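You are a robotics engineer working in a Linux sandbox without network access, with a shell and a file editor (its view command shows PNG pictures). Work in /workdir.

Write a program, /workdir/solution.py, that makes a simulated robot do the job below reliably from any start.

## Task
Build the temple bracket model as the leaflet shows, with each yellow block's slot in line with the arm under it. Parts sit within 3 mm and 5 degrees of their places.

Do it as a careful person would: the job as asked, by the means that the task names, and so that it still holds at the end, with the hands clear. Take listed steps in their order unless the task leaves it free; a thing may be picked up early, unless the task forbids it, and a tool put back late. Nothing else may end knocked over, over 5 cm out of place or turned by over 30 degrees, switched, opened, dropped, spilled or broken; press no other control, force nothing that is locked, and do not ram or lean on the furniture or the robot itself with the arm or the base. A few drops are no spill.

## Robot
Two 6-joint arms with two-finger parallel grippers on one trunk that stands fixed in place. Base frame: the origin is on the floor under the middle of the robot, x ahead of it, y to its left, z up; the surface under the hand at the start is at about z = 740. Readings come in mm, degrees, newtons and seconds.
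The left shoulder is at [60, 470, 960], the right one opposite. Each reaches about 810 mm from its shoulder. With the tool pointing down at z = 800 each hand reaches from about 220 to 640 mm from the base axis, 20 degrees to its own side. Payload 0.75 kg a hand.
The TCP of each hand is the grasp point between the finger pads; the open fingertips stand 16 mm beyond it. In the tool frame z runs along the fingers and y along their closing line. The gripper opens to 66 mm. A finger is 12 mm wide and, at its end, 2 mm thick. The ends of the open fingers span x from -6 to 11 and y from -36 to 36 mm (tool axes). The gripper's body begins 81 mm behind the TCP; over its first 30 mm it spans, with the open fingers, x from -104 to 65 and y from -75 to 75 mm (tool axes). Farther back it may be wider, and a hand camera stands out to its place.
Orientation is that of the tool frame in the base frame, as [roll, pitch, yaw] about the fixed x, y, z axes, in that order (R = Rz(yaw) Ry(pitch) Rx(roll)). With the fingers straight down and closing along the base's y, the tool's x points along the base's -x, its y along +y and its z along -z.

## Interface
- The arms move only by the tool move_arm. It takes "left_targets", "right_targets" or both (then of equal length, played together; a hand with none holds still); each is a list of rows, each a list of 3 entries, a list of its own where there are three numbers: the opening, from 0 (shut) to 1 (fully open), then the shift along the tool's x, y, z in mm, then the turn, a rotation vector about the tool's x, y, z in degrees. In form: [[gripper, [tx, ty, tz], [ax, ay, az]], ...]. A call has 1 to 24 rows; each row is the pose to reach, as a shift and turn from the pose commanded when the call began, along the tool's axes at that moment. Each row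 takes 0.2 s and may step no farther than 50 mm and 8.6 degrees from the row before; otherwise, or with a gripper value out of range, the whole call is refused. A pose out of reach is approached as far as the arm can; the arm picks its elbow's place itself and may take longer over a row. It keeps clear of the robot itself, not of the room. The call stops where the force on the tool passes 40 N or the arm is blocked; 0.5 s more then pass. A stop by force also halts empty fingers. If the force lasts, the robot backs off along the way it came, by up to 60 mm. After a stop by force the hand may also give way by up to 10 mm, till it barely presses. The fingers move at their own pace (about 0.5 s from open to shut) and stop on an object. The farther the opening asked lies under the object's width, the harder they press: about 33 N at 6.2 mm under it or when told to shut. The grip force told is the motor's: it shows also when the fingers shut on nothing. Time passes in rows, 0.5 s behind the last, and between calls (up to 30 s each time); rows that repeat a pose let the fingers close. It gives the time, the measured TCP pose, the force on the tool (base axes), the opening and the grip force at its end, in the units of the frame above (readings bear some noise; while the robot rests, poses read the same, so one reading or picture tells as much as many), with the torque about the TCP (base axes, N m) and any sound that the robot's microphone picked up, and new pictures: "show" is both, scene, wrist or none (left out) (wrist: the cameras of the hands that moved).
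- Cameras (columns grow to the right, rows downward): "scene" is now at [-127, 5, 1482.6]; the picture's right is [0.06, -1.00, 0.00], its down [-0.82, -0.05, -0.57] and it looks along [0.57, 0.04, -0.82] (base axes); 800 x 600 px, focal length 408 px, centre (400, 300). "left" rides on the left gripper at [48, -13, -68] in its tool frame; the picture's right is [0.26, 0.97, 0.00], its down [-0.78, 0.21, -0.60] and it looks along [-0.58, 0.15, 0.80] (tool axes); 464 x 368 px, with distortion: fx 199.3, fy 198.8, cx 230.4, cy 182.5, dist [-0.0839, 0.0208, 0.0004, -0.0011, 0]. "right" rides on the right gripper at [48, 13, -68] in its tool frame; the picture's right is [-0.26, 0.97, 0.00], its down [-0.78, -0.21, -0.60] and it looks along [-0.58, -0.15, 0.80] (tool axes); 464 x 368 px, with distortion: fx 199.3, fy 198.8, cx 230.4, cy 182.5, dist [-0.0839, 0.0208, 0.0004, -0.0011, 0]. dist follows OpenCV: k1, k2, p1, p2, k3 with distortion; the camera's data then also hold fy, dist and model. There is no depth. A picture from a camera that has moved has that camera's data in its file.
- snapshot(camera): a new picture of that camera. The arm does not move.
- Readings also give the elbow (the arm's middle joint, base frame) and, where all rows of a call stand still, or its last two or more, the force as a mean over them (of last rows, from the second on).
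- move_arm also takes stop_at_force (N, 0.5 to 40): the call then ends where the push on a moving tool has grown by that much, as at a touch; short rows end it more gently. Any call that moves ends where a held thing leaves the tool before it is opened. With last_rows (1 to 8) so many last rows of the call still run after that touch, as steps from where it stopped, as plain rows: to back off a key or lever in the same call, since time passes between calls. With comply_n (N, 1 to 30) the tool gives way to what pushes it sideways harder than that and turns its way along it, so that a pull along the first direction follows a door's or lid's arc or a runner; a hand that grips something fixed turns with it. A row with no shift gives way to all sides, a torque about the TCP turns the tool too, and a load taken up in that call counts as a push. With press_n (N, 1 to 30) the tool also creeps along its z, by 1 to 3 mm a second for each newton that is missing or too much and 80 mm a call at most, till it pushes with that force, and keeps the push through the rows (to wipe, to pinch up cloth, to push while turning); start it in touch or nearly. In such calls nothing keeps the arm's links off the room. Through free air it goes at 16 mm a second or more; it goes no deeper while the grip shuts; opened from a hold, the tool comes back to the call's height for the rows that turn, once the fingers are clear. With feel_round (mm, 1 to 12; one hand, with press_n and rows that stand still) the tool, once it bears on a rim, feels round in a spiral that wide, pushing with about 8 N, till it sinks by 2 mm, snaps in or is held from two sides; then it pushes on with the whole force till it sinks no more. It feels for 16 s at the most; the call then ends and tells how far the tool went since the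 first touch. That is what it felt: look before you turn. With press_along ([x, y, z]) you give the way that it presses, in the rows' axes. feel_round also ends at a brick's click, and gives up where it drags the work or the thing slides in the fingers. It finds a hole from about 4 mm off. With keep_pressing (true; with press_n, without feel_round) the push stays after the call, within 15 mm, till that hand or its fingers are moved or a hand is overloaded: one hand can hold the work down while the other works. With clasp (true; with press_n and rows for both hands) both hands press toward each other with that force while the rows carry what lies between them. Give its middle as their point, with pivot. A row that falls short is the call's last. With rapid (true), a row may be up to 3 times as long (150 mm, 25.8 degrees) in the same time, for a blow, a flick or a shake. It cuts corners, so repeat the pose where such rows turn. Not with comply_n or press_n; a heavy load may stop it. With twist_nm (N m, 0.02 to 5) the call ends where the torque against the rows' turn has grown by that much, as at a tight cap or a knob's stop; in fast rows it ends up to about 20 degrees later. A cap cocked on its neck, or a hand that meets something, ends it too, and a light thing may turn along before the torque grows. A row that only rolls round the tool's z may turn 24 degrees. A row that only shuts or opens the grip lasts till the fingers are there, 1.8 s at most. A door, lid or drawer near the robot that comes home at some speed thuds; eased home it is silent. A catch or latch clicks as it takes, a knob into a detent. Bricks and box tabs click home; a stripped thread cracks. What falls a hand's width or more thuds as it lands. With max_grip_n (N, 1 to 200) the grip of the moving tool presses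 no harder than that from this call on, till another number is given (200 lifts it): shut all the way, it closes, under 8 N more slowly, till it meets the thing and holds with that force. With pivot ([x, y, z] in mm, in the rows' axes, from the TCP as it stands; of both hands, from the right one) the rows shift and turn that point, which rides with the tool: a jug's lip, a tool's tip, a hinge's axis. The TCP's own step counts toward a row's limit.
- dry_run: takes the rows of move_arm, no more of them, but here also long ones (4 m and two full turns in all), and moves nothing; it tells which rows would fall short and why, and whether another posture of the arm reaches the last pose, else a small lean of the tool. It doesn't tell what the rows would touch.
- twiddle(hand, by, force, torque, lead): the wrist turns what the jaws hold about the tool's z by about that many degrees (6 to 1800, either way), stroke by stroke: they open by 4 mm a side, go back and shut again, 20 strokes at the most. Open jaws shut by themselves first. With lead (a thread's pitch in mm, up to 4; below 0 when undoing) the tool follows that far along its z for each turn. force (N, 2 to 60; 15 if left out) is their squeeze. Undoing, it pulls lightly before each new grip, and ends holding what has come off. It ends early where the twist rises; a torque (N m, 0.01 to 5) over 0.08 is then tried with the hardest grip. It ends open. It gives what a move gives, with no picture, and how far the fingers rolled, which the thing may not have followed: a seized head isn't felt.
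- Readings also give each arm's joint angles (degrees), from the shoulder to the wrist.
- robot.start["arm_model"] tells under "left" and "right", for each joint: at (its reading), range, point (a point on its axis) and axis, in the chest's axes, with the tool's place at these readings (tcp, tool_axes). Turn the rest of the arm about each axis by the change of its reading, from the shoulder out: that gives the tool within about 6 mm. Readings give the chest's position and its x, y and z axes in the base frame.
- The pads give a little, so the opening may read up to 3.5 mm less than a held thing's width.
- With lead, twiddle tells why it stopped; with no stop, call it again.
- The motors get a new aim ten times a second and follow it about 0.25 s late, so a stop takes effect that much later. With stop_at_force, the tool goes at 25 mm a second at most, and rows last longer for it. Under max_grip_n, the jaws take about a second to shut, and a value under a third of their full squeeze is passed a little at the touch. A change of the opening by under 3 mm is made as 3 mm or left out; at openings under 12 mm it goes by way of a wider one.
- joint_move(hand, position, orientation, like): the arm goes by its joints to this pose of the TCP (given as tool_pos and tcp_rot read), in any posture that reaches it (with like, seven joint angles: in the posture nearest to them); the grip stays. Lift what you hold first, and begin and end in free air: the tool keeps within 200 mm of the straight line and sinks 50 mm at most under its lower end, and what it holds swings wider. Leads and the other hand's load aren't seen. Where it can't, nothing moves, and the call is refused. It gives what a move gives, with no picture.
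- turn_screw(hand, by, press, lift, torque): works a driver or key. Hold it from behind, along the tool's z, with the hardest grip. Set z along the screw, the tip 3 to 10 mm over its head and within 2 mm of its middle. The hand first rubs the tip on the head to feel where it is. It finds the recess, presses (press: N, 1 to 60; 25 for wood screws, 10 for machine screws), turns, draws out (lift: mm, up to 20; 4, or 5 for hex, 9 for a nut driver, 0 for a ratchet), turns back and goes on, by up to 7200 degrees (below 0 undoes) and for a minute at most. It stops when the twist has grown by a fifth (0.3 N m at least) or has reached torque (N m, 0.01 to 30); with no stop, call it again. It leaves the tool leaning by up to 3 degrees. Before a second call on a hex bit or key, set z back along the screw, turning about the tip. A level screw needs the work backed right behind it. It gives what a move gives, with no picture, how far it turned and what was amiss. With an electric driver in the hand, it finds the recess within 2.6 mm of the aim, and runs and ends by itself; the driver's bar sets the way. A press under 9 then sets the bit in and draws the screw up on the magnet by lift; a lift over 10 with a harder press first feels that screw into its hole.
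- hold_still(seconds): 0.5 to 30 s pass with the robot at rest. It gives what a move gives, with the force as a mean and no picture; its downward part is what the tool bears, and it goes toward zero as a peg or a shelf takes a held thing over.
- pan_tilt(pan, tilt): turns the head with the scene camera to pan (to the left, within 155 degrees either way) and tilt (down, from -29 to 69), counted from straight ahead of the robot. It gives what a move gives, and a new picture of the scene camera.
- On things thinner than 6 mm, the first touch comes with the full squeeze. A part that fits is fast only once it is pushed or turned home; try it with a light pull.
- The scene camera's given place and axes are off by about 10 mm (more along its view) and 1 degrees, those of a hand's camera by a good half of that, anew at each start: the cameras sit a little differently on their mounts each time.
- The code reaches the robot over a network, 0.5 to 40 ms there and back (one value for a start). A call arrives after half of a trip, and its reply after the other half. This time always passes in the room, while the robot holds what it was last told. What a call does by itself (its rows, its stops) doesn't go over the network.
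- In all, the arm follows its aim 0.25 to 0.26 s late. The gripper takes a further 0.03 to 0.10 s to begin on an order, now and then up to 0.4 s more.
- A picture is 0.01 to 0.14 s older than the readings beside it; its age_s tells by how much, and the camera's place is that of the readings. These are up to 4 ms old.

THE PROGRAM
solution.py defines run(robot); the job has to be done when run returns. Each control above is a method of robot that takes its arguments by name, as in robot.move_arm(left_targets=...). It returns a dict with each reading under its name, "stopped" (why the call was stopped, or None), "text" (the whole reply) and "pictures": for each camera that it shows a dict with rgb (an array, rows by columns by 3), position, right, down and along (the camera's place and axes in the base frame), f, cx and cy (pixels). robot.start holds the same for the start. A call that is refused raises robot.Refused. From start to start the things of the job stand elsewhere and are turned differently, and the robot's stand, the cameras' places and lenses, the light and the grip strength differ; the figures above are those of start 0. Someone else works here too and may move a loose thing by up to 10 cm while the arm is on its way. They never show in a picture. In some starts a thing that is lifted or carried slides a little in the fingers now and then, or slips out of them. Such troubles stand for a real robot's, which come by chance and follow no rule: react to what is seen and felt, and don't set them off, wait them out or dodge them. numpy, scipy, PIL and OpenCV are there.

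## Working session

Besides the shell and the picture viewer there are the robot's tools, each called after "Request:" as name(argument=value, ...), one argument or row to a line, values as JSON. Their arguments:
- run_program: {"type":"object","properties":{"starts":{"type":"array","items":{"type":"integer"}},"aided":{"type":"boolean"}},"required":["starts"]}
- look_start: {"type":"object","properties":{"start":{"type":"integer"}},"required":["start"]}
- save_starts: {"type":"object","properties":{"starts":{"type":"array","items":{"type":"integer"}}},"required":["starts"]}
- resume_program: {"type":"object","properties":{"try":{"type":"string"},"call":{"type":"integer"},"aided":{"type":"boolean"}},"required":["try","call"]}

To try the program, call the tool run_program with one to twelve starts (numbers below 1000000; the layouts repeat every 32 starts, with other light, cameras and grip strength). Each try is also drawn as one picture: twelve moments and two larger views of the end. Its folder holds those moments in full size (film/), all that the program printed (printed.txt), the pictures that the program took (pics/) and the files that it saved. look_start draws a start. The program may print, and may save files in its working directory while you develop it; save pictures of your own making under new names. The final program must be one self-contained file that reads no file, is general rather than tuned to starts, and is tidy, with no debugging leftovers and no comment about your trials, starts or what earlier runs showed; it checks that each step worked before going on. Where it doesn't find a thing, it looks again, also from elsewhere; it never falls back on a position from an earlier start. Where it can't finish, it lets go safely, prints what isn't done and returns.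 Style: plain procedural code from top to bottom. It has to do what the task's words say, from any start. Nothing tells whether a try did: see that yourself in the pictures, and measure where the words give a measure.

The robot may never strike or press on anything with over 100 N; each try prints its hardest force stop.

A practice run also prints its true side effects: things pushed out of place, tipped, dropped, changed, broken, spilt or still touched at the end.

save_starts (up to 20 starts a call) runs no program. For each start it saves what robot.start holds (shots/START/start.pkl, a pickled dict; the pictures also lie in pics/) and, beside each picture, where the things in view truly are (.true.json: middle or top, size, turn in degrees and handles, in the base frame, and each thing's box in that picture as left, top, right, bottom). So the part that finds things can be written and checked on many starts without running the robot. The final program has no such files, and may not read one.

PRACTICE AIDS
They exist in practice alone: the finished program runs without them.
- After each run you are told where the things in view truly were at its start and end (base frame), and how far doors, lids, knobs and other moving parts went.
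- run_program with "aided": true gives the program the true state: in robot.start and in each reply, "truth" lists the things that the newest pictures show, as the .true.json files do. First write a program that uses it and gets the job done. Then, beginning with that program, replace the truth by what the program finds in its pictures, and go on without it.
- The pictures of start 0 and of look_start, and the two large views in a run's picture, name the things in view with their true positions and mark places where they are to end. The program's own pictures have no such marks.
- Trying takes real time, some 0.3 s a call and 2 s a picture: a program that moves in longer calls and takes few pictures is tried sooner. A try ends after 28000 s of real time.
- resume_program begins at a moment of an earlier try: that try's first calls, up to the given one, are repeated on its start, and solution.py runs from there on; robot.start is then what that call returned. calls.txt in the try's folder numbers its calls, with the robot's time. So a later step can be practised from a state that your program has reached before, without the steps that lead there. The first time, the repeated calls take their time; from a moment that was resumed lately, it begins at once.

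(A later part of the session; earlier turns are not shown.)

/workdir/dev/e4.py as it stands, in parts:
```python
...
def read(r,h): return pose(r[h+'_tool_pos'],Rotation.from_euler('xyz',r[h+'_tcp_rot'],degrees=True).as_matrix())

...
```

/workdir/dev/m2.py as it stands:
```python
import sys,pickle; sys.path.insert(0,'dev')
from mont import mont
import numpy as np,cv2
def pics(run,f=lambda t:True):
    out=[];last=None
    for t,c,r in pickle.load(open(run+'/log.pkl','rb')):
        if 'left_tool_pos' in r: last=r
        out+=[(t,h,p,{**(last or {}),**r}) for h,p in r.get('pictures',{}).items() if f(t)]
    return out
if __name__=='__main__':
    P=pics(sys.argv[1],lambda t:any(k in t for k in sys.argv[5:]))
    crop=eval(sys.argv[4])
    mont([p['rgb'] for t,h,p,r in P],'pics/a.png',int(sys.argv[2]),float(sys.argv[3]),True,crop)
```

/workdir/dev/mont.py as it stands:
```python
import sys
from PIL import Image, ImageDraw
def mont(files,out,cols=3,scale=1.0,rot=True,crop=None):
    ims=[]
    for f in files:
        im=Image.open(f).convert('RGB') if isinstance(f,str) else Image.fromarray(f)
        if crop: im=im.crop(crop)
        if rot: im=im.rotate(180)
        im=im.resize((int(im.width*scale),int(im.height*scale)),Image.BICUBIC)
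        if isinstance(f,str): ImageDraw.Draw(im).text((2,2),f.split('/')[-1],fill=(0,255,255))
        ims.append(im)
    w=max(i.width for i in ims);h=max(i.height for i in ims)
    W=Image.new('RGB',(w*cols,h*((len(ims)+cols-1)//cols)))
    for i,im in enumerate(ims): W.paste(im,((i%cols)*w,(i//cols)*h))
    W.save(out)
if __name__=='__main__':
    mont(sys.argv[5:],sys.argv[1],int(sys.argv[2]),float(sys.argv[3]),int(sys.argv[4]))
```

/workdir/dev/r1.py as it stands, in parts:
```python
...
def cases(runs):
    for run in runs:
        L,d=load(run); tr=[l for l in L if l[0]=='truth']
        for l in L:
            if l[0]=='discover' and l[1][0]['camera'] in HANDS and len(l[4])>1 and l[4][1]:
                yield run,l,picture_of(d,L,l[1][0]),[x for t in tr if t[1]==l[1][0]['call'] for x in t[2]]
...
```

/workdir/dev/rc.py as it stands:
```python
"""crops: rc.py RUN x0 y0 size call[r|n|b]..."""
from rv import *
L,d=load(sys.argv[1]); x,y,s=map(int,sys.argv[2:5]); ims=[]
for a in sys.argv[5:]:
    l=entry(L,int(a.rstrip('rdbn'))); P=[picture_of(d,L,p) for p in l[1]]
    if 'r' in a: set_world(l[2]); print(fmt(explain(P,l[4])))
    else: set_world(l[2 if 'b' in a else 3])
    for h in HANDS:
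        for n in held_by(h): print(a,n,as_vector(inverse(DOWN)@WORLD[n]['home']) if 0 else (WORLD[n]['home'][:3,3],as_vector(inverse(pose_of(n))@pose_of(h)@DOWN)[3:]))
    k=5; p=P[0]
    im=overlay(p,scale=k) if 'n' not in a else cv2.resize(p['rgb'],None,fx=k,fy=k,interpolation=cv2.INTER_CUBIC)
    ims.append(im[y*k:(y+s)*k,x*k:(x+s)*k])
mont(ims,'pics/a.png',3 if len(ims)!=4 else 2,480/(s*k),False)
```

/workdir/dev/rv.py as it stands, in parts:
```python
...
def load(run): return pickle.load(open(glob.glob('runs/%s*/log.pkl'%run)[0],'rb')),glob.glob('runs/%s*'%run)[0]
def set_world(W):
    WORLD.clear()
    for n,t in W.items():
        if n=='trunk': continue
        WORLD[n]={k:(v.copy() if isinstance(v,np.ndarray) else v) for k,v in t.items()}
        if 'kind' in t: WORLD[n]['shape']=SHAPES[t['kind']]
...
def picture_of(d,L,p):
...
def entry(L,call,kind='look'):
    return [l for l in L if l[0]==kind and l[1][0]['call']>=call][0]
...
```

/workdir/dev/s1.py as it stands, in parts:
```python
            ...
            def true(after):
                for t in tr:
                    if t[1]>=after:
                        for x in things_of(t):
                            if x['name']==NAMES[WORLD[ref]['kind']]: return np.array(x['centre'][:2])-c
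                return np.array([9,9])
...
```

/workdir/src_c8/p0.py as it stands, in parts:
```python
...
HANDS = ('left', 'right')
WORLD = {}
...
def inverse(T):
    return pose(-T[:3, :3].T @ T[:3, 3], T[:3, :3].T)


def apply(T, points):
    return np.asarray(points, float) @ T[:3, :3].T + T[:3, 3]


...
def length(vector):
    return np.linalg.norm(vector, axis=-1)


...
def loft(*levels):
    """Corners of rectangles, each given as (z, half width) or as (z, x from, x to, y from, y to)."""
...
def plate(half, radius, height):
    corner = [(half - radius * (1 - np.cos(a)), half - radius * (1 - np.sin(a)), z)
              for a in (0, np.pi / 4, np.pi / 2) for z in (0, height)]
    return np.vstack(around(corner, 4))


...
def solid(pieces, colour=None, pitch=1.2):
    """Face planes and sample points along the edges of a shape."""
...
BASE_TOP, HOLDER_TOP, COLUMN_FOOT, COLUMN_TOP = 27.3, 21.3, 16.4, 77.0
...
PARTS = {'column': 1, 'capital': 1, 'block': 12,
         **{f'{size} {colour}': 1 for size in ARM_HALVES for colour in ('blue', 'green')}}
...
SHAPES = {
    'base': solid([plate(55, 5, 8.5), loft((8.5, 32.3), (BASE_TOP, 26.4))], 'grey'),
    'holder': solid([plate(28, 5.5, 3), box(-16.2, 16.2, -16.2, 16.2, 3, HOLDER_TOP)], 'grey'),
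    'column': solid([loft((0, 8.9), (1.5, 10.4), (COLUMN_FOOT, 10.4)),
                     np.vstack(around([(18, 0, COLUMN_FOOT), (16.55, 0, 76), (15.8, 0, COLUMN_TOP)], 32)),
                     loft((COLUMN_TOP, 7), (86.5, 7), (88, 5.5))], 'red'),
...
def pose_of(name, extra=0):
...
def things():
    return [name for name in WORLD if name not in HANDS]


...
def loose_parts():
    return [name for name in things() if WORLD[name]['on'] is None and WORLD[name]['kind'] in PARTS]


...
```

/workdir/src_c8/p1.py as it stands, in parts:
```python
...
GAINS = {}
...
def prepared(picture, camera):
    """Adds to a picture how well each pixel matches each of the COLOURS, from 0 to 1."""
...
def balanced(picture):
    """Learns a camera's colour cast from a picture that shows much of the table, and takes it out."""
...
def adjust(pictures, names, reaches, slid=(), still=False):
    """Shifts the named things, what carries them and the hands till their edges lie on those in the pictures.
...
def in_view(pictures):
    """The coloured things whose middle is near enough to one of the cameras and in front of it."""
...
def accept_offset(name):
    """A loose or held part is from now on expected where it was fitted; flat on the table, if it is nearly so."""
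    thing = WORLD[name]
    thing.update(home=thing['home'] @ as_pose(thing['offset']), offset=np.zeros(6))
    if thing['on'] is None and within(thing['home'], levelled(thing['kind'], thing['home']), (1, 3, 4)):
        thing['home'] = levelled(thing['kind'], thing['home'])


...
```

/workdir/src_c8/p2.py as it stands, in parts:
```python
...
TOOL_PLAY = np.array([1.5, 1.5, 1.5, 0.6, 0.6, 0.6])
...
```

View /workdir/pics/a.png

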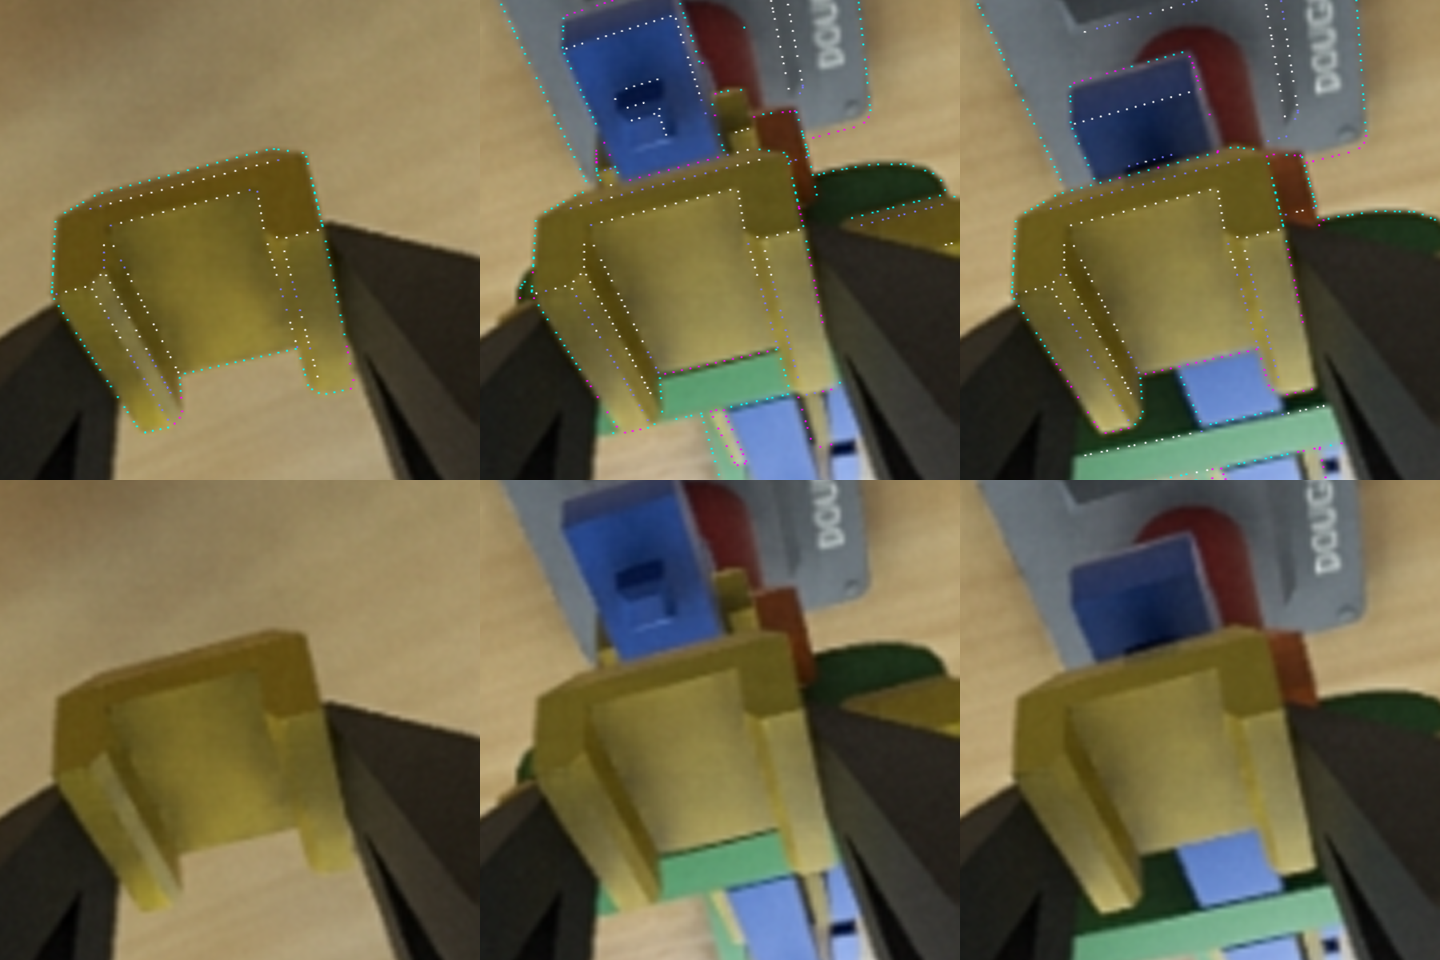

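```bash
cd /workdir && cat > dev/cmp.py <<'E'
"""map vs truth: cmp.py RUN call..."""
from rv import *
L,d=load(sys.argv[1]); tr=[l for l in L if l[0]=='truth']
for c in sys.argv[2:]:
    l=entry(L,int(c)); set_world(l[3]); call=l[1][-1]['call']; t=[t for t in tr if t[1]>=call][0]
    B=pose_of('base')[:3,3]; tb=[x['centre'] for tt in tr for x in tt[2] if 'base' in x['name']]
    tb=np.array(tb[0][:2]+[740]) if tb else None
    print('call',call,'base',B,tb)
    sh=(tb-B) if tb is not None else 0
    for x in t[2]:
        p=np.array(x['centre'])
        n=min((n for n in things() if WORLD[n]['kind'] in PARTS),key=lambda n:length(apply(pose_of(n),WORLD[n]['shape']['middle'])+sh-p))
        if p[2]>780: print('   ',x['name'],p,x['yaw'],x.get('tilt'),'|',n,apply(pose_of(n),WORLD[n]['shape']['middle'])+sh)
E
python3 dev/cmp.py 029_start79 553 562 564 568; python3 dev/rc.py 029_start79 160 40 200 562 564 562n 564n >/dev/null
```

```text
call 553 base [474.5  44.  740. ] None
    red column [470.  30. 795.] 1.0 0 | the column [474.39  43.86 794.75]
    capital block [470.  30. 842.] -179.0 0 | the capital [474.28  43.74 842.1 ]
    short blue arm [470.  30. 858.] -89.0 0 | the short green [473.76  43.67 857.57]
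    short green arm [470.  30. 858.] -179.0 0 | the short green [473.76  43.67 857.57]
    bearing block [430.  30. 874.] 1.0 0 | the near block on the short green [433.74  43.26 873.49]
    bearing block [469.  70. 874.] -89.0 0 | the left block on the short blue [473.9   83.67 873.58]
    middle blue arm [469.  31. 888.] -89.0 0 | the middle green [473.79  43.85 887.72]
    middle green arm [469.  31. 888.] 1.0 0 | the middle green [473.79  43.85 887.72]
    bearing block [470. -10. 874.] -89.0 0 | the right block on the short blue [474.54   3.67 873.63]
    bearing block [470. -41. 914.] -89.0 1 | block 2 [473.95 -29.61 916.21]
call 562 base [474.5  44.  740. ] None
    red column [470.  30. 795.] 1.0 0 | the column [474.38  43.88 794.8 ]
    capital block [470.  30. 842.] -179.0 0 | the capital [474.27  43.77 842.23]
    short blue arm [470.  30. 858.] -89.0 0 | the short green [473.71  43.69 857.73]
    short green arm [470.  30. 858.] -179.0 0 | the short green [473.71  43.69 857.73]
    bearing block [430.  30. 874.] 1.0 0 | the near block on the short green [433.68  43.2  873.64]
    bearing block [469.  70. 874.] -89.0 0 | the left block on the short blue [473.9   84.   873.75]
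    middle blue arm [469.  31. 888.] -89.0 0 | the middle green [473.7   43.86 887.94]
    middle green arm [469.  31. 888.] 1.0 0 | the middle green [473.7   43.86 887.94]
    bearing block [470. -10. 874.] -89.0 0 | the right block on the short blue [474.69   4.   873.7 ]
    bearing block [471. -39. 911.] -89.0 1 | block 2 [475.48 -28.02 912.8 ]
call 564 base [474.5  44.  740. ] None
    red column [470.  30. 795.] 1.0 0 | the column [474.62  43.82 794.74]
    capital block [470.  29. 844.] -179.0 5 | the capital [474.78  43.6  842.09]
    short blue arm [470.  27. 861.] -90.0 9 | the short blue [474.99  43.25 857.6 ]
    short green arm [470.  27. 860.] -179.0 9 | the short blue [474.99  43.25 857.6 ]
    bearing block [431.  25. 876.] 0.0 9 | the near block on the short green [434.97  44.1  873.71]
    bearing block [470.  64. 882.] -90.0 9 | the left block on the short blue [475.88  83.12 873.9 ]
    middle blue arm [470.  24. 890.] -90.0 9 | the middle blue [475.31  42.77 887.6 ]
    middle green arm [470.  24. 890.] 0.0 9 | the middle blue [475.31  42.77 887.6 ]
    bearing block [470. -14. 870.] -90.0 9 | the right block on the short blue [474.32   3.14 873.29]
    bearing block [471. -39. 902.] -89.0 1 | block 2 [475.14 -27.3  904.1 ]
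call 568 base [474.5  44.  740. ] None
    red column [470.  30. 795.] 0.0 0 | the column [474.44  43.79 794.85]
    capital block [470.  30. 842.] -179.0 0 | the capital [474.38  43.63 842.31]
    short blue arm [470.  31. 858.] -89.0 0 | the short blue [474.28  43.56 857.79]
    short green arm [471.  30. 858.] -179.0 0 | the short blue [474.28  43.56 857.79]
    bearing block [431.  30. 874.] 1.0 0 | the near block on the short green [434.93  43.28 873.88]
    bearing block [469.  70. 874.] -89.0 0 | the left block on the short blue [473.73  83.6  873.69]
    middle blue arm [470.  31. 888.] -89.0 0 | the middle blue [474.13  43.62 887.78]
    middle green arm [470.  31. 888.] 1.0 0 | the middle blue [474.13  43.62 887.78]
    bearing block [471.  -9. 874.] -89.0 0 | the right block on the short blue [474.76   3.61 873.89]
    bearing block [471. -24. 904.] -89.0 0 | the right block on the middle blue [474.75 -27.89 905.99]
```

View /workdir/pics/a.png

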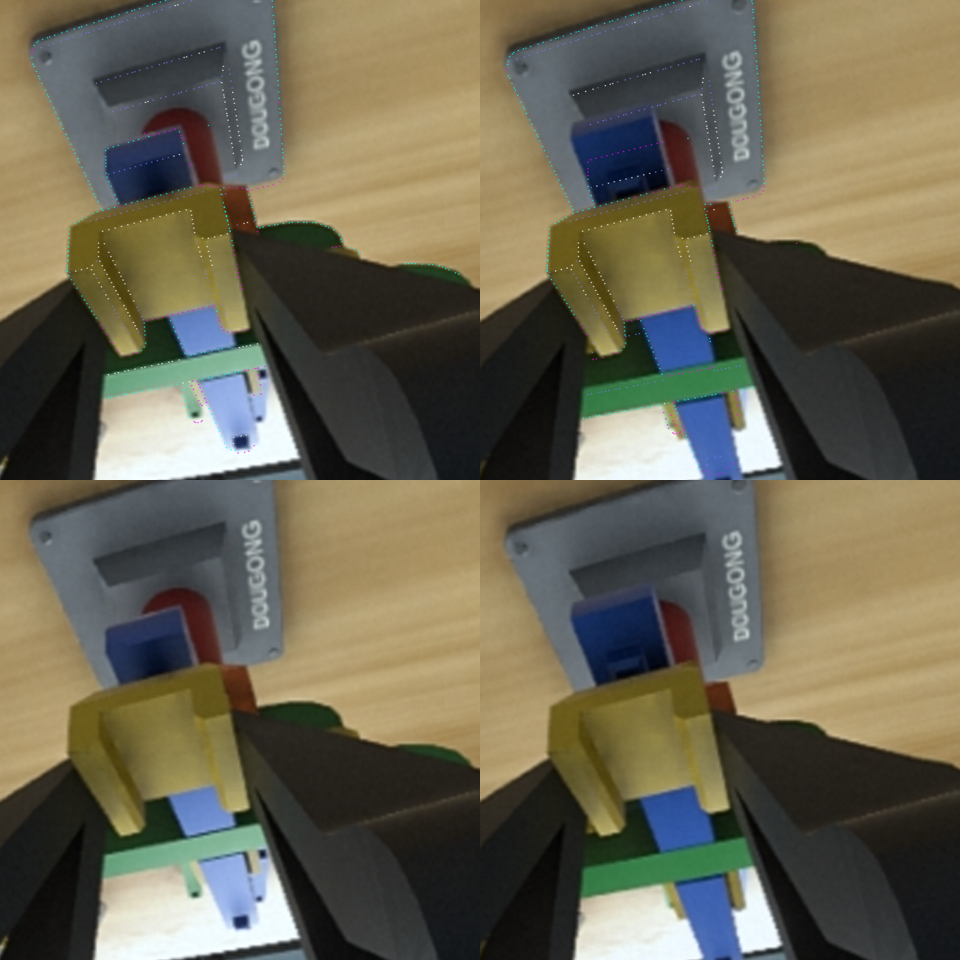

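```bash
cd /workdir && cat > dev/q1.py <<'E'
"""error of the map for a held block over its peg, and true tilts of the model during insertions"""
from rv import *
rows=[]; tips=[]
for d in sorted(glob.glob('runs/02[1-9]_start*'))+sorted(glob.glob('runs/03*_start*')):
    if not os.path.exists(d+'/log.pkl') if (os:=__import__('os')) else 0: continue
    L=pickle.load(open(d+'/log.pkl','rb')); tr={l[1]:l[2] for l in L if l[0]=='truth'}
    ins=None
    for l in L:
        if l[0]=='call' and l[2]=='insert': ins=l[4]
        if l[0]=='call' and l[2] in('release','free_hands'): ins=None
        if l[0]=='look' and ins and l[1][0]['call'] in tr and ins[0] in l[3]:
            set_world(l[3]); part,carrier,home,depth=ins; call=l[1][0]['call']; t=tr[call]
            seat=pose_of(carrier)@home; T=pose_of(part); off=inverse(seat)@T
            tt=[x for x in t if 'capital' in x['name'] or 'short blue' in x['name']]
            if WORLD[part]['kind'] not in('column','capital','short blue') and tt and max(x.get('tilt',0) for x in tt)>=3: tips.append((d[5:],call,part,carrier,max(x['tilt'] for x in tt),round(off[2,3],1)))
            if WORLD[part]['kind']!='block' or not 6.5<off[2,3]<16: continue
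            arm=[x for x in t if x['name']==WORLD[carrier]['kind']+' arm']
            if not arm: continue
            A=pose_of(carrier); est=apply(T,(0,0,9))-apply(A,(0,0,13))
            c=[np.array(x['centre'])-arm[0]['centre'] for x in t if 'bearing' in x['name']]
            if not c: continue
            c=min(c,key=lambda v:length(v-est))
            if length(c-est)>7: continue
            hand=WORLD[part]['on']; cam=pose_of(hand)@WORLD[hand]['mount']; v=T[:3,3]-cam[:3,3]; v/=length(v)
            h=np.r_[v[:2],0]; h/=length(h); e=c-est
            rows.append((e@h,e@np.cross((0,0,1),h),e[2],v[2],length(apply(T,(0,0,9))-cam[:3,3]),int(d.split('start')[1]),int(d[5:8]),call,hand=='left'))
R=np.array(rows); print(len(R),'truth-map: away, side, up  mean',R[:,:3].mean(0),'sd',R[:,:3].std(0))
print('pct away',np.percentile(R[:,0],[0,1,5,50,95,99,100]),'up',np.percentile(R[:,2],[0,1,5,50,95,99,100]))
for key in sorted({(r[6],r[5]) for r in R}):
    print(int(key[0]),int(key[1]),end=' ')
    for hd in (1,0):
        m=(R[:,6]==key[0])&(R[:,5]==key[1])&(R[:,8]==hd)
        if m.sum(): print('LR'[1-hd],m.sum(),R[m,:3].mean(0).round(1),end=' ')
    print()
for t in tips: print(t)
E
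python3 dev/q1.py
```

```text
Traceback (most recent call last):
  File "/workdir/dev/q1.py", line 12, in <module>
    set_world(l[3]); part,carrier,home,depth=ins; call=l[1][0]['call']; t=tr[call]
                     ^^^^^^^^^^^^^^^^^^^^^^^
ValueError: too many values to unpack (expected 4)
```

```bash
cd /workdir && sed -i 's/part,carrier,home,depth=ins;/part,carrier,home=ins[:3];/' dev/q1.py && python3 dev/q1.py 2>&1 | tail -100
```

```text
Traceback (most recent call last):
  File "/workdir/dev/q1.py", line 13, in <module>
    seat=pose_of(carrier)@home; T=pose_of(part); off=inverse(seat)@T
         ~~~~~~~~~~~~~~~~^~~~~
numpy._core._exceptions._UFuncNoLoopError: ufunc 'matmul' did not contain a loop with signature matching types (dtype('float64'), dtype('<U4')) -> None
```

```bash
cd /workdir && sed -i "s/if l\[0\]=='call' and l\[2\]=='insert': ins=l\[4\]/if l[0]=='call' and l[2]=='insert': ins=[a for a in l[4] if not(isinstance(a,str) and a in HANDS)]; ins=ins if not isinstance(ins[2],str) else ins[1:]/" dev/q1.py && python3 dev/q1.py 2>&1 | tail -100
```

```text
258 truth-map: away, side, up  mean [ 0.85 -0.04 -1.32] sd [0.86 0.52 1.2 ]
pct away [-1.73 -0.75 -0.5   0.85  2.33  2.68  3.11] up [-4.23 -3.94 -3.42 -1.03  0.19  0.61  1.74]
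21 6 L 5 [ 0.6  0.1 -0.9] 
21 7 L 4 [ 0.5 -0.4 -1.3] R 6 [ 0.9 -0.2 -1. ] 
21 8 R 9 [ 0.5  0.2 -0.5] 
22 3 L 9 [ 0.4 -0.1 -1.4] R 3 [ 0.8 -0.  -1. ] 
22 4 L 18 [ 0.9 -0.1 -2. ] R 1 [ 0.9 -0.3  0.1] 
22 5 L 6 [ 1.5  0.1 -1.7] R 3 [ 1.3 -0.3 -1.4] 
22 9 L 7 [ 0.3 -0.1 -1. ] R 2 [ 1.3  0.  -0.4] 
24 32 L 8 [ 0.5 -0.2 -0.5] R 1 [ 1.1  0.9 -1.1] 
24 34 R 12 [ 1.2  0.1 -2. ] 
24 35 L 8 [ 0.7  0.1 -0.6] R 2 [ 0.7 -0.9 -0.8] 
24 38 L 10 [ 0.5  0.1 -0.8] R 1 [ 1.8  0.  -1.4] 
24 39 L 5 [ 0.3 -0.2 -0.8] R 4 [-0.1 -0.4 -0.4] 
24 41 L 8 [ 0.6  0.3 -0.4] R 2 [ 1.9 -0.4 -0.9] 
24 45 R 11 [ 0.4  0.1 -1. ] 
24 50 L 7 [ 1.1 -0.1 -1.7] R 2 [ 1.1  0.2 -0.5] 
24 51 L 11 [ 1.  -0.1 -1.1] R 2 [ 1.6  0.4 -0.6] 
29 37 L 8 [ 1.1  0.2 -1.8] R 5 [ 0.8 -0.1 -1.4] 
29 50 L 8 [ 0.7 -0.  -1.4] R 7 [ 1.7 -0.1 -2. ] 
29 64 L 20 [ 0.9 -0.4 -2.2] R 1 [ 1.4  0.4 -1.8] 
29 65 L 4 [ 0.5 -0.  -1. ] R 5 [ 1.5 -0.  -1.2] 
29 66 R 17 [ 1.1  0.1 -1.9] 
29 77 R 11 [ 0.7 -0.1 -1.2] 
29 79 L 2 [ 0.5 -0.1 -0.8] R 3 [ 1.4 -0.6 -1.6] 
('021_start6', 664, 'block 1', 'the middle blue', 3, np.float64(2.6))
('021_start6', 666, 'block 1', 'the middle blue', 4, np.float64(0.1))
('021_start7', 297, 'block 4', 'the short blue', 3, np.float64(-0.1))
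('022_start3', 786, 'block 2', 'the middle green', 3, np.float64(1.5))
('022_start4', 1093, 'block 1', 'the long green', 3, np.float64(5.5))
('022_start5', 535, 'block 1', 'the middle blue', 3, np.float64(3.9))
('022_start9', 372, 'block 4', 'the short blue', 6, np.float64(2.1))
('022_start9', 735, 'block 1', 'the middle green', 3, np.float64(5.0))
('022_start9', 737, 'block 1', 'the middle green', 3, np.float64(4.6))
('022_start9', 739, 'block 1', 'the middle green', 3, np.float64(4.6))
('024_start32', 685, 'block 1', 'the middle blue', 3, np.float64(5.1))
('024_start32', 687, 'block 1', 'the middle blue', 5, np.float64(2.7))
('024_start32', 689, 'block 1', 'the middle blue', 5, np.float64(2.6))
('024_start32', 691, 'block 1', 'the middle blue', 3, np.float64(0.5))
('024_start34', 367, 'middle blue 1', 'the short blue', 5, np.float64(6.0))
('024_start34', 500, 'block 1', 'the middle blue', 3, np.float64(4.1))
('024_start34', 502, 'block 1', 'the middle blue', 3, np.float64(2.4))
('024_start38', 619, 'block 1', 'the middle blue', 3, np.float64(1.2))
('024_start41', 360, 'block 5', 'the short blue', 3, np.float64(-0.1))
('024_start41', 364, 'block 5', 'the short blue', 3, np.float64(-0.3))
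('024_start41', 565, 'block 3', 'the middle blue', 6, np.float64(-3.9))
('024_start45', 268, 'block 1', 'the short blue', 4, np.float64(2.8))
('024_start45', 270, 'block 1', 'the short blue', 5, np.float64(2.4))
('024_start50', 381, 'block 5', 'the short blue', 3, np.float64(0.6))
('024_start50', 702, 'block 2', 'the middle blue', 4, np.float64(6.1))
('024_start51', 643, 'block 2', 'the middle blue', 5, np.float64(-3.7))
('029_start50', 698, 'block 2', 'the middle blue', 4, np.float64(2.8))
('029_start50', 700, 'block 2', 'the middle blue', 4, np.float64(2.4))
('029_start50', 1109, 'block 1', 'the long blue', 3, np.float64(4.3))
('029_start64', 589, 'block 1', 'the middle blue', 4, np.float64(3.2))
('029_start64', 591, 'block 1', 'the middle blue', 4, np.float64(2.9))
('029_start64', 593, 'block 1', 'the middle blue', 5, np.float64(-0.1))
('029_start65', 1593, 'block 2', 'the middle blue', 3, np.float64(2.5))
('029_start65', 1595, 'block 2', 'the middle blue', 4, np.float64(1.7))
('029_start66', 874, 'block 1', 'the long blue', 3, np.float64(6.8))
('029_start77', 781, 'block 1', 'the long blue', 3, np.float64(4.8))
('029_start79', 364, 'block 2', 'the short blue', 3, np.float64(0.4))
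('029_start79', 564, 'block 2', 'the middle blue', 9, np.float64(1.2))
('029_start79', 672, 'block 1', 'the middle blue', 12, np.float64(14.2))
('029_start79', 681, 'block 1', 'the middle blue', 15, np.float64(11.9))
('029_start79', 690, 'block 1', 'the middle blue', 18, np.float64(12.8))
('029_start79', 692, 'block 1', 'the middle blue', 23, np.float64(10.1))
('029_start79', 701, 'block 1', 'the middle blue', 25, np.float64(9.7))
('029_start79', 703, 'block 1', 'the middle blue', 24, np.float64(11.4))
('029_start79', 705, 'block 1', 'the middle blue', 41, np.float64(2.3))
('029_start79', 707, 'block 1', 'the middle blue', 47, np.float64(-2.6))
('029_start79', 709, 'block 1', 'the middle blue', 39, np.float64(5.1))
('029_start79', 712, 'block 1', 'the middle blue', 166, np.float64(8.8))
('029_start79', 714, 'block 1', 'the middle blue', 90, np.float64(10.0))
('029_start79', 716, 'block 1', 'the middle blue', 90, np.float64(0.4))
```

```bash
cd /workdir && cat > dev/q2.py <<'E'
"""line-of-sight error of held parts (against the truth, relative to the carrier), and of parts just let go"""
from rv import *
import os,collections
R=collections.defaultdict(list)
TN=lambda k:{'block':'bearing block','column':'red column','capital':'capital block'}.get(k,k+' arm')
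for d in sorted(glob.glob(sys.argv[1]+'_start*')):
    if not os.path.exists(d+'/log.pkl'): continue
    L=pickle.load(open(d+'/log.pkl','rb')); tr={l[1]:l[2] for l in L if l[0]=='truth'}
    ins=None; st=None
    for l in L:
        if l[0]=='call' and l[2]=='insert': ins=[a for a in l[4] if not(isinstance(a,str) and a in HANDS)]; ins=ins if not isinstance(ins[2],str) else ins[1:]
        if l[0]=='call' and l[2] in('release','free_hands'): ins=None
        if l[0]=='call' and l[2]=='seated': st=l[4][-1]
        if l[0]=='look' and st and l[4]==st:
            set_world(l[3]); T=pose_of(st); seat=pose_of(WORLD[st]['on'])@WORLD[st]['home']; cam=pose_of(l[1][0]['camera'])@WORLD[l[1][0]['camera']]['mount']
            m=WORLD[st]['shape']['middle']; v=apply(T,m)-cam[:3,3]; D=length(v); v/=D; e=apply(seat,m)-apply(T,m)
            h=np.r_[v[:2],0]; h/=length(h)
            if length(e)<5 and l[5][st]['share']>.7: R['seated '+WORLD[st]['kind'].split()[-1]+str(len(l[1]))].append((e@v,e@h,e@np.cross((0,0,1),h),e[2],D))
            st=None
        if l[0]=='look' and ins and l[1][0]['call'] in tr and ins[0] in l[3]:
            set_world(l[3]); part,carrier,home=ins[:3]; t=[x for p in l[1] for x in tr.get(p['call'],[])]
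            seat=pose_of(carrier)@home; T=pose_of(part); off=inverse(seat)@T; k=WORLD[part]['kind']
            if not 7<off[2,3]<30 or k=='column': continue
            car=[x for x in t if x['name']==TN(WORLD[carrier]['kind'])]
            if not car: continue
            est=apply(T,WORLD[part]['shape']['middle'])-apply(pose_of(carrier),WORLD[carrier]['shape']['middle'])
            c=[np.array(x['centre'])-car[0]['centre'] for x in t if x['name']==TN(k)]
            if not c: continue
            c=min(c,key=lambda v:length(v-est)); e=c-est
            if length(e)>7: continue
            hand=WORLD[part]['on']; cam=pose_of(hand)@WORLD[hand]['mount']; v=apply(T,WORLD[part]['shape']['middle'])-cam[:3,3]; D=length(v); v/=D
            h=np.r_[v[:2],0]; h/=length(h)
            R['held '+k.split()[-1]+str(len(l[1]))].append((e@v,e@h,e@np.cross((0,0,1),h),e[2],D))
print('los away side up dist')
for k in sorted(R): a=np.array(R[k]); print(k,len(a),a.mean(0),'sd',a.std(0)[:4])
E
python3 dev/q2.py 'runs/02[1-9]'; grep -o "'name': 'bearing block'[^}]*" <(python3 -c "
import json;print(json.load(open('shots/0/pics/000_scene.true.json')))") | head -1; cat dev/par.json | head -c 600
```

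```text
los away side up dist
held block1 380 [ 1.34  0.74 -0.02 -1.13 92.34] sd [1.18 0.82 0.54 1.05]
held block2 23 [ 2.35  0.83 -0.14 -2.4  90.8 ] sd [1.26 0.74 0.45 1.07]
held blue1 96 [  0.68   0.34  -0.15  -0.72 108.3 ] sd [0.84 0.78 0.49 0.6 ]
held blue2 129 [  0.15   0.02  -0.15  -0.24 111.08] sd [0.54 0.52 0.47 0.49]
held capital1 64 [ 0.95  0.61 -0.04 -0.75 92.9 ] sd [0.63 0.46 0.45 0.61]
held green1 93 [ -1.22  -1.61   0.04  -0.32 108.72] sd [2.27 2.39 0.56 0.79]
held green2 441 [  0.33   0.1   -0.09  -0.41 109.27] sd [0.6  0.59 0.64 0.58]
seated block1 238 [  0.73   0.44  -0.02  -0.59 119.09] sd [0.63 0.55 0.31 0.53]
seated block2 11 [  0.2    0.14  -0.06  -0.12 121.94] sd [0.24 0.27 0.16 0.22]
seated blue1 14 [  0.34  -0.25   0.15  -0.71 135.43] sd [0.8  0.97 0.27 0.47]
seated blue2 60 [ -0.07  -0.04   0.03   0.03 135.28] sd [0.46 0.69 0.31 0.13]
seated capital1 27 [  0.8    0.53   0.11  -0.6  119.67] sd [0.37 0.26 0.28 0.34]
seated column1 29 [  0.02   0.14   0.08   0.06 134.51] sd [0.39 0.19 0.28 0.43]
seated green1 9 [  0.13  -0.07  -0.13  -0.23 135.95] sd [0.47 0.69 0.47 0.22]
seated green2 58 [  0.08   0.06  -0.01  -0.07 136.8 ] sd [0.33 0.5  0.29 0.12]
'name': 'bearing block', 'centre': [418.0, -5.0, 749.0], 'size': [28.0, 28.0, 18.0], 'yaw': -80.0, 'tilt': 0, 'foot_top_z': [740.0, 758.0], 'box': [413, 278, 427, 292]
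{"block": {"b": 10.5, "h1": 6.5, "h2": 10, "s": 8.35, "c": 1.5, "top": 18, "w": 14}, "cap": {"b": 17, "h1": 12, "h2": 17, "s": 8.35, "c": 1.5, "top": 29, "w": 24}, "col": {"r0": 18.39, "r1": 17.29, "a": 10.52, "ca": 1.6, "z0": 17.28, "z1": 77.48, "t": 7.69, "ct": 1.59, "top": 88}, "arm": {"w": 8, "h": 20, "n": 8.35, "c": 1.3, "nd": 10, "peg": 12, "p": 3.5, "cp": 1.3, "ph": 6, "e0": 23.35, "e1": 13.78, "z1": 1.3, "e2": 5.77, "z2": 4.4, "z3": 11}, "base": {"w": 50, "r": 4.96, "h": 0.63, "p0": 29.16, "p1": 23.8, "top": 17.68, "s": 12.13, "c": 0.79, "d": 17.52}}
```

```bash
cd /workdir && cat > dev/q3.py <<'E'
"""collects held-part looks with their truth into dev/held.pkl"""
from rv import *
import os,random
TN=lambda k:{'block':'bearing block','column':'red column','capital':'capital block'}.get(k,k+' arm')
out=[]
for d in sorted(glob.glob('runs/02[249]_start*')):
    L=pickle.load(open(d+'/log.pkl','rb')); tr={l[1]:l[2] for l in L if l[0]=='truth'}
    ins=None; gains={}; cases=[]
    for l in L:
        if l[0]=='call' and l[2]=='insert': ins=[a for a in l[4] if not(isinstance(a,str) and a in HANDS)]; ins=ins if not isinstance(ins[2],str) else ins[1:]; done=False
        if l[0]=='call' and l[2] in('release','free_hands'): ins=None
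        if l[0]=='look' and ins and not done and l[1][0]['call'] in tr and ins[0] in l[3]:
            set_world(l[3]); part,carrier,home=ins[:3]; t=[x for p in l[1] for x in tr.get(p['call'],[])]
            seat=pose_of(carrier)@home; T=pose_of(part); off=inverse(seat)@T; k=WORLD[part]['kind']
            if not 7<off[2,3]<(16 if k=='block' else 28) or k=='column': continue
            car=[x for x in t if x['name']==TN(WORLD[carrier]['kind'])]
            if not car or car[0].get('tilt',0)>1: continue
            est=apply(T,WORLD[part]['shape']['middle'])-apply(pose_of(carrier),WORLD[carrier]['shape']['middle'])
            c=[np.array(x['centre'])-car[0]['centre'] for x in t if x['name']==TN(k)]
            if not c: continue
            c=min(c,key=lambda v:length(v-est))
            if length(c-est)>7: continue
            done=True
            cases.append(dict(run=d[5:],pics=[{**p,'rgb':picture_of(d,L,p)['rgb']} for p in l[1]],world=l[3],part=part,carrier=carrier,true=c,kind=k))
    # colour gains as the program learnt them
    GAINS.clear()
    for hand in HANDS:
        l=[l for l in L if l[0]=='look' and l[1][0]['camera']==hand][0]; set_world(l[2]); balanced(picture_of(d,L,l[1][0]))
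    for c in cases: c['gains']=dict(GAINS)
    GAINS.clear(); out+=cases
pickle.dump(out,open('dev/held.pkl','wb')); print(len(out),[(k,sum(c['kind'].endswith(k) for c in out)) for k in('block','capital','blue','green')])
E
python3 dev/q3.py
cat > dev/q4.py <<'E'
from rv import *
import h as H, collections
C=pickle.load(open('dev/held.pkl','rb'))
def evaluate(label,kinds=('block',),step=2,tweak=lambda p:p,n=2):
    R=collections.defaultdict(list)
    for c in [c for c in C if c['kind'].split()[-1] in kinds][::step]:
        set_world(c['world']); GAINS.clear(); GAINS.update(c['gains'])
        P=[tweak(prepared(p,p['camera'])) for p in c['pics']]
        for _ in range(n): H.adjust(P,in_view(P),(3,2)); accept_offset(c['part'])
        part,carrier=c['part'],c['carrier']; T=pose_of(part); m=apply(T,WORLD[part]['shape']['middle'])
        e=c['true']-(m-apply(pose_of(carrier),WORLD[carrier]['shape']['middle']))
        hand=WORLD[part]['on']; v=m-(pose_of(hand)@WORLD[hand]['mount'])[:3,3]; v/=length(v); h=np.r_[v[:2],0]; h/=length(h)
        R[c['kind'].split()[-1]+str(len(P))].append((e@v,e@h,e@np.cross((0,0,1),h),e[2]))
    for k in sorted(R): a=np.array(R[k]); print(label,k,len(a),a.mean(0),'sd',a.std(0),'max away %.1f'%abs(a[:,1]).max(),flush=True)
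    return R
if __name__=='__main__':
    for g in (1,1.5,2.2,0.6):
        evaluate('gamma %.1f'%g,tweak=lambda p:{**p,'image':(140/g*(p['image']/140)**g).astype('f4')})
E
time python3 dev/q4.py
```

```text
Traceback (most recent call last):
  File "/workdir/dev/q3.py", line 28, in <module>
    l=[l for l in L if l[0]=='look' and l[1][0]['camera']==hand][0]; set_world(l[2]); balanced(picture_of(d,L,l[1][0]))
      ~~~~~~~~~~~~~~~~~~~~~~~~~~~~~~~~~~~~~~~~~~~~~~~~~~~~~~~~~~^^^
IndexError: list index out of range
Traceback (most recent call last):
  File "/workdir/dev/q4.py", line 3, in <module>
    C=pickle.load(open('dev/held.pkl','rb'))
                  ~~~~^^^^^^^^^^^^^^^^^^^^^
FileNotFoundError: [Errno 2] No such file or directory: 'dev/held.pkl'

real	0m0.473s
user	0m0.617s
sys	0m0.048s
```

```bash
cd /workdir && sed -i "s/^    GAINS.clear()$/    GAINS.clear()\n    if not cases: continue/" dev/q3.py && python3 dev/q3.py && time python3 dev/q4.py
```

```text
294 [('block', 150), ('capital', 21), ('blue', 60), ('green', 63)]
gamma 1.0 block1 72 [ 1.39  0.85 -0.02 -1.1 ] sd [1.22 0.87 0.49 1.02] max away 3.0
gamma 1.0 block2 3 [ 1.64  0.61  0.42 -1.66] sd [1.69 0.72 0.32 1.72] max away 1.2
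gamma 1.5 block1 72 [ 1.21  0.71 -0.04 -1.01] sd [1.2  0.83 0.49 1.01] max away 2.7
gamma 1.5 block2 3 [ 1.31  0.35  0.41 -1.46] sd [1.6  0.57 0.29 1.67] max away 0.8
gamma 2.2 block1 72 [ 1.07  0.6  -0.04 -0.93] sd [1.21 0.8  0.49 1.03] max away 2.5
gamma 2.2 block2 3 [ 1.11  0.24  0.41 -1.26] sd [1.44 0.39 0.35 1.59] max away 0.6
gamma 0.6 block1 72 [ 1.55  0.98 -0.02 -1.19] sd [1.26 0.94 0.51 1.03] max away 3.6
gamma 0.6 block2 3 [ 1.81  0.73  0.38 -1.79] sd [1.83 0.9  0.42 1.76] max away 1.5
real	0m38.812s
user	1m15.366s
sys	0m0.159s
```

```bash
cd /workdir && cat > dev/q5.py <<'E'
from q4 import *
rows=[]
for c in C:
    if c['kind']!='block': continue
    set_world(c['world']); part,carrier=c['part'],c['carrier']; T=pose_of(part); m=apply(T,(0,0,9)); A=pose_of(carrier)
    e=c['true']-(m-apply(A,(0,0,13))); hand=WORLD[part]['on']; cam=pose_of(hand)@WORLD[hand]['mount']
    v=m-cam[:3,3]; D=length(v); v/=D; out=(m-A[:3,3])*(1,1,0); out/=length(out); h=np.r_[v[:2],0]; h/=length(h)
    rows.append((carrier,round(out@h),round(np.degrees(np.arcsin(-v[2]))/10)*10,hand,c['run'],e@v,e@h,e[2],A[2,3]+13,D))
for k in range(5):
    for val in sorted({r[k] for r in rows}):
        a=np.array([r[5:] for r in rows if r[k]==val]); print(val,len(a),a.mean(0),'sd %.2f'%a[:,0].std())
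    print()
E
python3 dev/q5.py
```

```text
the long blue 21 [  1.84   1.03  -1.58 917.8   91.48] sd 1.23
the long green 21 [  1.29   0.65  -1.25 917.79  93.56] sd 1.56
the middle blue 30 [  1.9    1.14  -1.48 887.9   93.52] sd 1.20
the middle green 20 [  1.25   0.83  -0.88 887.97  93.87] sd 1.34
the short blue 28 [  0.91   0.56  -0.73 858.15  92.12] sd 0.68
the short green 30 [  0.9    0.68  -0.55 858.18  93.41] sd 0.90

-1 98 [  1.93   1.17  -1.52 886.39  92.51] sd 1.05
0 2 [  0.68   0.38  -0.41 857.8   94.54] sd 0.24
1 50 [  0.2    0.13  -0.17 882.71  93.91] sd 0.60

10 1 [  1.44   1.44  -0.21 888.26  88.48] sd 0.00
20 21 [  0.56   0.44  -0.42 900.8   93.28] sd 0.79
30 46 [  0.75   0.59  -0.47 876.4   93.85] sd 0.92
40 21 [  1.37   0.86  -1.08 878.    92.36] sd 1.31
50 53 [  2.15   1.19  -1.8  888.94  93.11] sd 1.13
60 5 [  1.29   0.53  -1.2  882.29  88.44] sd 0.96
70 1 [  0.91  -0.61  -1.28 858.73  83.05] sd 0.00
80 2 [  1.17   0.25  -1.14 887.98  93.32] sd 0.74

left 88 [  1.24   0.74  -1.01 882.15  92.78] sd 1.22
right 62 [  1.47   0.91  -1.13 888.53  93.33] sd 1.21

022_start3 7 [  1.08   0.44  -1.17 879.36 103.05] sd 1.63
022_start4 8 [  1.5    0.91  -1.16 884.1   86.  ] sd 1.55
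022_start5 6 [  1.94   1.39  -1.35 867.98  88.33] sd 1.04
022_start9 8 [  0.96   0.61  -0.75 884.34  98.33] sd 0.90
024_start32 8 [  0.89   0.61  -0.65 884.15  89.85] sd 0.93
024_start34 8 [  1.67   0.9   -1.52 891.61 106.23] sd 1.80
024_start35 8 [  1.02   0.69  -0.77 888.    97.12] sd 0.29
024_start38 8 [  1.09   0.61  -0.83 888.12  92.92] sd 1.01
024_start39 8 [  0.52   0.18  -0.57 888.11  90.28] sd 0.91
024_start41 8 [  1.39   1.16  -0.71 891.61 100.35] sd 0.73
024_start45 8 [  1.01   0.33  -0.9  884.65  83.44] sd 1.10
024_start50 4 [  1.61   1.07  -1.13 873.12  91.14] sd 1.15
024_start51 8 [  1.44   1.08  -1.   887.92  86.15] sd 1.11
029_start37 8 [  1.71   0.97  -1.43 880.27  88.04] sd 1.13
029_start50 8 [  1.85   1.21  -1.46 888.01  91.07] sd 1.38
029_start64 9 [  1.47   0.9   -1.19 887.98  91.52] sd 1.27
029_start65 8 [  1.53   0.97  -1.17 884.16 100.2 ] sd 0.97
029_start66 8 [  1.63   0.94  -1.29 891.51  87.45] sd 1.46
029_start77 8 [  1.36   0.73  -1.12 884.32  96.96] sd 1.10
029_start79 4 [  1.27   0.72  -1.08 865.67  88.99] sd 0.98
```

```bash
cd /workdir && cat > dev/q4.py <<'E'
from rv import *
import h as H, collections
C=pickle.load(open('dev/held.pkl','rb'))
def evaluate(label,kinds=('block',),step=2,tweak=lambda p:p,n=2,drop=()):
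    R=collections.defaultdict(list)
    for c in [c for c in C if c['kind'].split()[-1] in kinds][::step]:
        set_world(c['world']); GAINS.clear(); GAINS.update(c['gains'])
        for hd in HANDS: WORLD[hd]['doubt']=WORLD[hd]['doubt']+np.diag(np.r_[np.zeros(9),(4*TOOL_PLAY)**2])
        P=[tweak(prepared(p,p['camera'])) for p in c['pics']]
        for _ in range(n): H.adjust(P,[x for x in in_view(P) if x not in drop and x not in loose_parts()],(3,2)); accept_offset(c['part'])
        part,carrier=c['part'],c['carrier']; T=pose_of(part); m=apply(T,WORLD[part]['shape']['middle'])
        e=c['true']-(m-apply(pose_of(carrier),WORLD[carrier]['shape']['middle']))
        hand=WORLD[part]['on']; v=m-(pose_of(hand)@WORLD[hand]['mount'])[:3,3]; v/=length(v); h=np.r_[v[:2],0]; h/=length(h)
        key=c['kind'].split()[-1]+(('-in' if (m-pose_of('base')[:3,3])@h<0 else '-out') if c['kind']=='block' else str(len(P)))
        R[key].append((e@v,e@h,e@np.cross((0,0,1),h),e[2]))
    for k in sorted(R): a=np.array(R[k]); print(label,k,len(a),a.mean(0),'sd',a.std(0),'max away %.1f'%abs(a[:,1]).max(),flush=True)
    return R
gam=lambda g:(lambda p:{**p,'image':(140/g*(p['image']/140)**g).astype('f4')})
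if __name__=='__main__':
    evaluate('plain'); evaluate('gamma 2.2',tweak=gam(2.2)); evaluate('no base',drop=('base',))
    for half,hgt in ((54.5,8.5),(55,8.0),(55,7)):
        SHAPES['base']=solid([plate(half,5,hgt),loft((hgt,32.3),(BASE_TOP,26.4))],'grey'); evaluate('base %s %s'%(half,hgt))
E
time python3 dev/q4.py; python3 -c "
import json,glob
for f in glob.glob('start0/pics/*.json')+glob.glob('shots/0/pics/*true.json'):
    s=open(f).read()
    if 'base' in s or 'stand' in s or 'plinth' in s: print(f,s[:300])
"; python3 - <<'E'
import pickle,glob
L=pickle.load(open('/workdir/runs/029_start79/log.pkl','rb'))
print({x['name']:x['size'] for l in L if l[0]=='truth' for x in l[2]})
E
```

```text
plain block-in 52 [ 1.96  1.12 -0.14 -1.61] sd [1.14 0.81 0.46 1.06] max away 3.0
plain block-out 23 [ 0.33  0.25  0.2  -0.25] sd [0.61 0.63 0.52 0.46] max away 1.4
gamma 2.2 block-in 52 [ 1.57  0.78 -0.16 -1.41] sd [1.13 0.69 0.47 1.1 ] max away 2.5
gamma 2.2 block-out 23 [-0.03 -0.01  0.23 -0.02] sd [0.54 0.58 0.52 0.42] max away 1.3
no base block-in 52 [ 1.51  0.89 -0.21 -1.29] sd [0.8  0.76 0.55 0.61] max away 2.6
no base block-out 23 [ 0.35  0.25  0.2  -0.28] sd [0.61 0.63 0.51 0.47] max away 1.4
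base 54.5 8.5 block-in 52 [ 1.58  0.91 -0.12 -1.31] sd [1.05 0.78 0.45 0.95] max away 2.7
base 54.5 8.5 block-out 23 [ 0.29  0.25  0.2  -0.22] sd [0.63 0.63 0.51 0.48] max away 1.4
base 55 8.0 block-in 52 [ 1.88  1.05 -0.16 -1.6 ] sd [1.13 0.81 0.48 1.03] max away 2.8
base 55 8.0 block-out 23 [ 0.33  0.25  0.2  -0.25] sd [0.62 0.63 0.52 0.46] max away 1.4
base 55 7 block-in 52 [ 1.7   0.93 -0.16 -1.51] sd [1.03 0.78 0.62 0.91] max away 2.5
base 55 7 block-out 23 [ 0.31  0.25  0.2  -0.24] sd [0.63 0.63 0.51 0.47] max away 1.4
{'red column': [34.0, 36.0, 88.0], 'capital block': [48.0, 48.0, 29.0], 'short blue arm': [104.0, 16.0, 26.0], 'short green arm': [104.0, 16.0, 26.0], 'bearing block': [28.0, 28.0, 18.0], 'middle blue arm': [168.0, 16.0, 26.0], 'middle green arm': [168.0, 16.0, 26.0], 'long blue arm': [232.0, 16.0, 26.0], 'long green arm': [232.0, 16.0, 26.0]}
real	0m51.916s
user	1m40.248s
sys	0m0.232s
```

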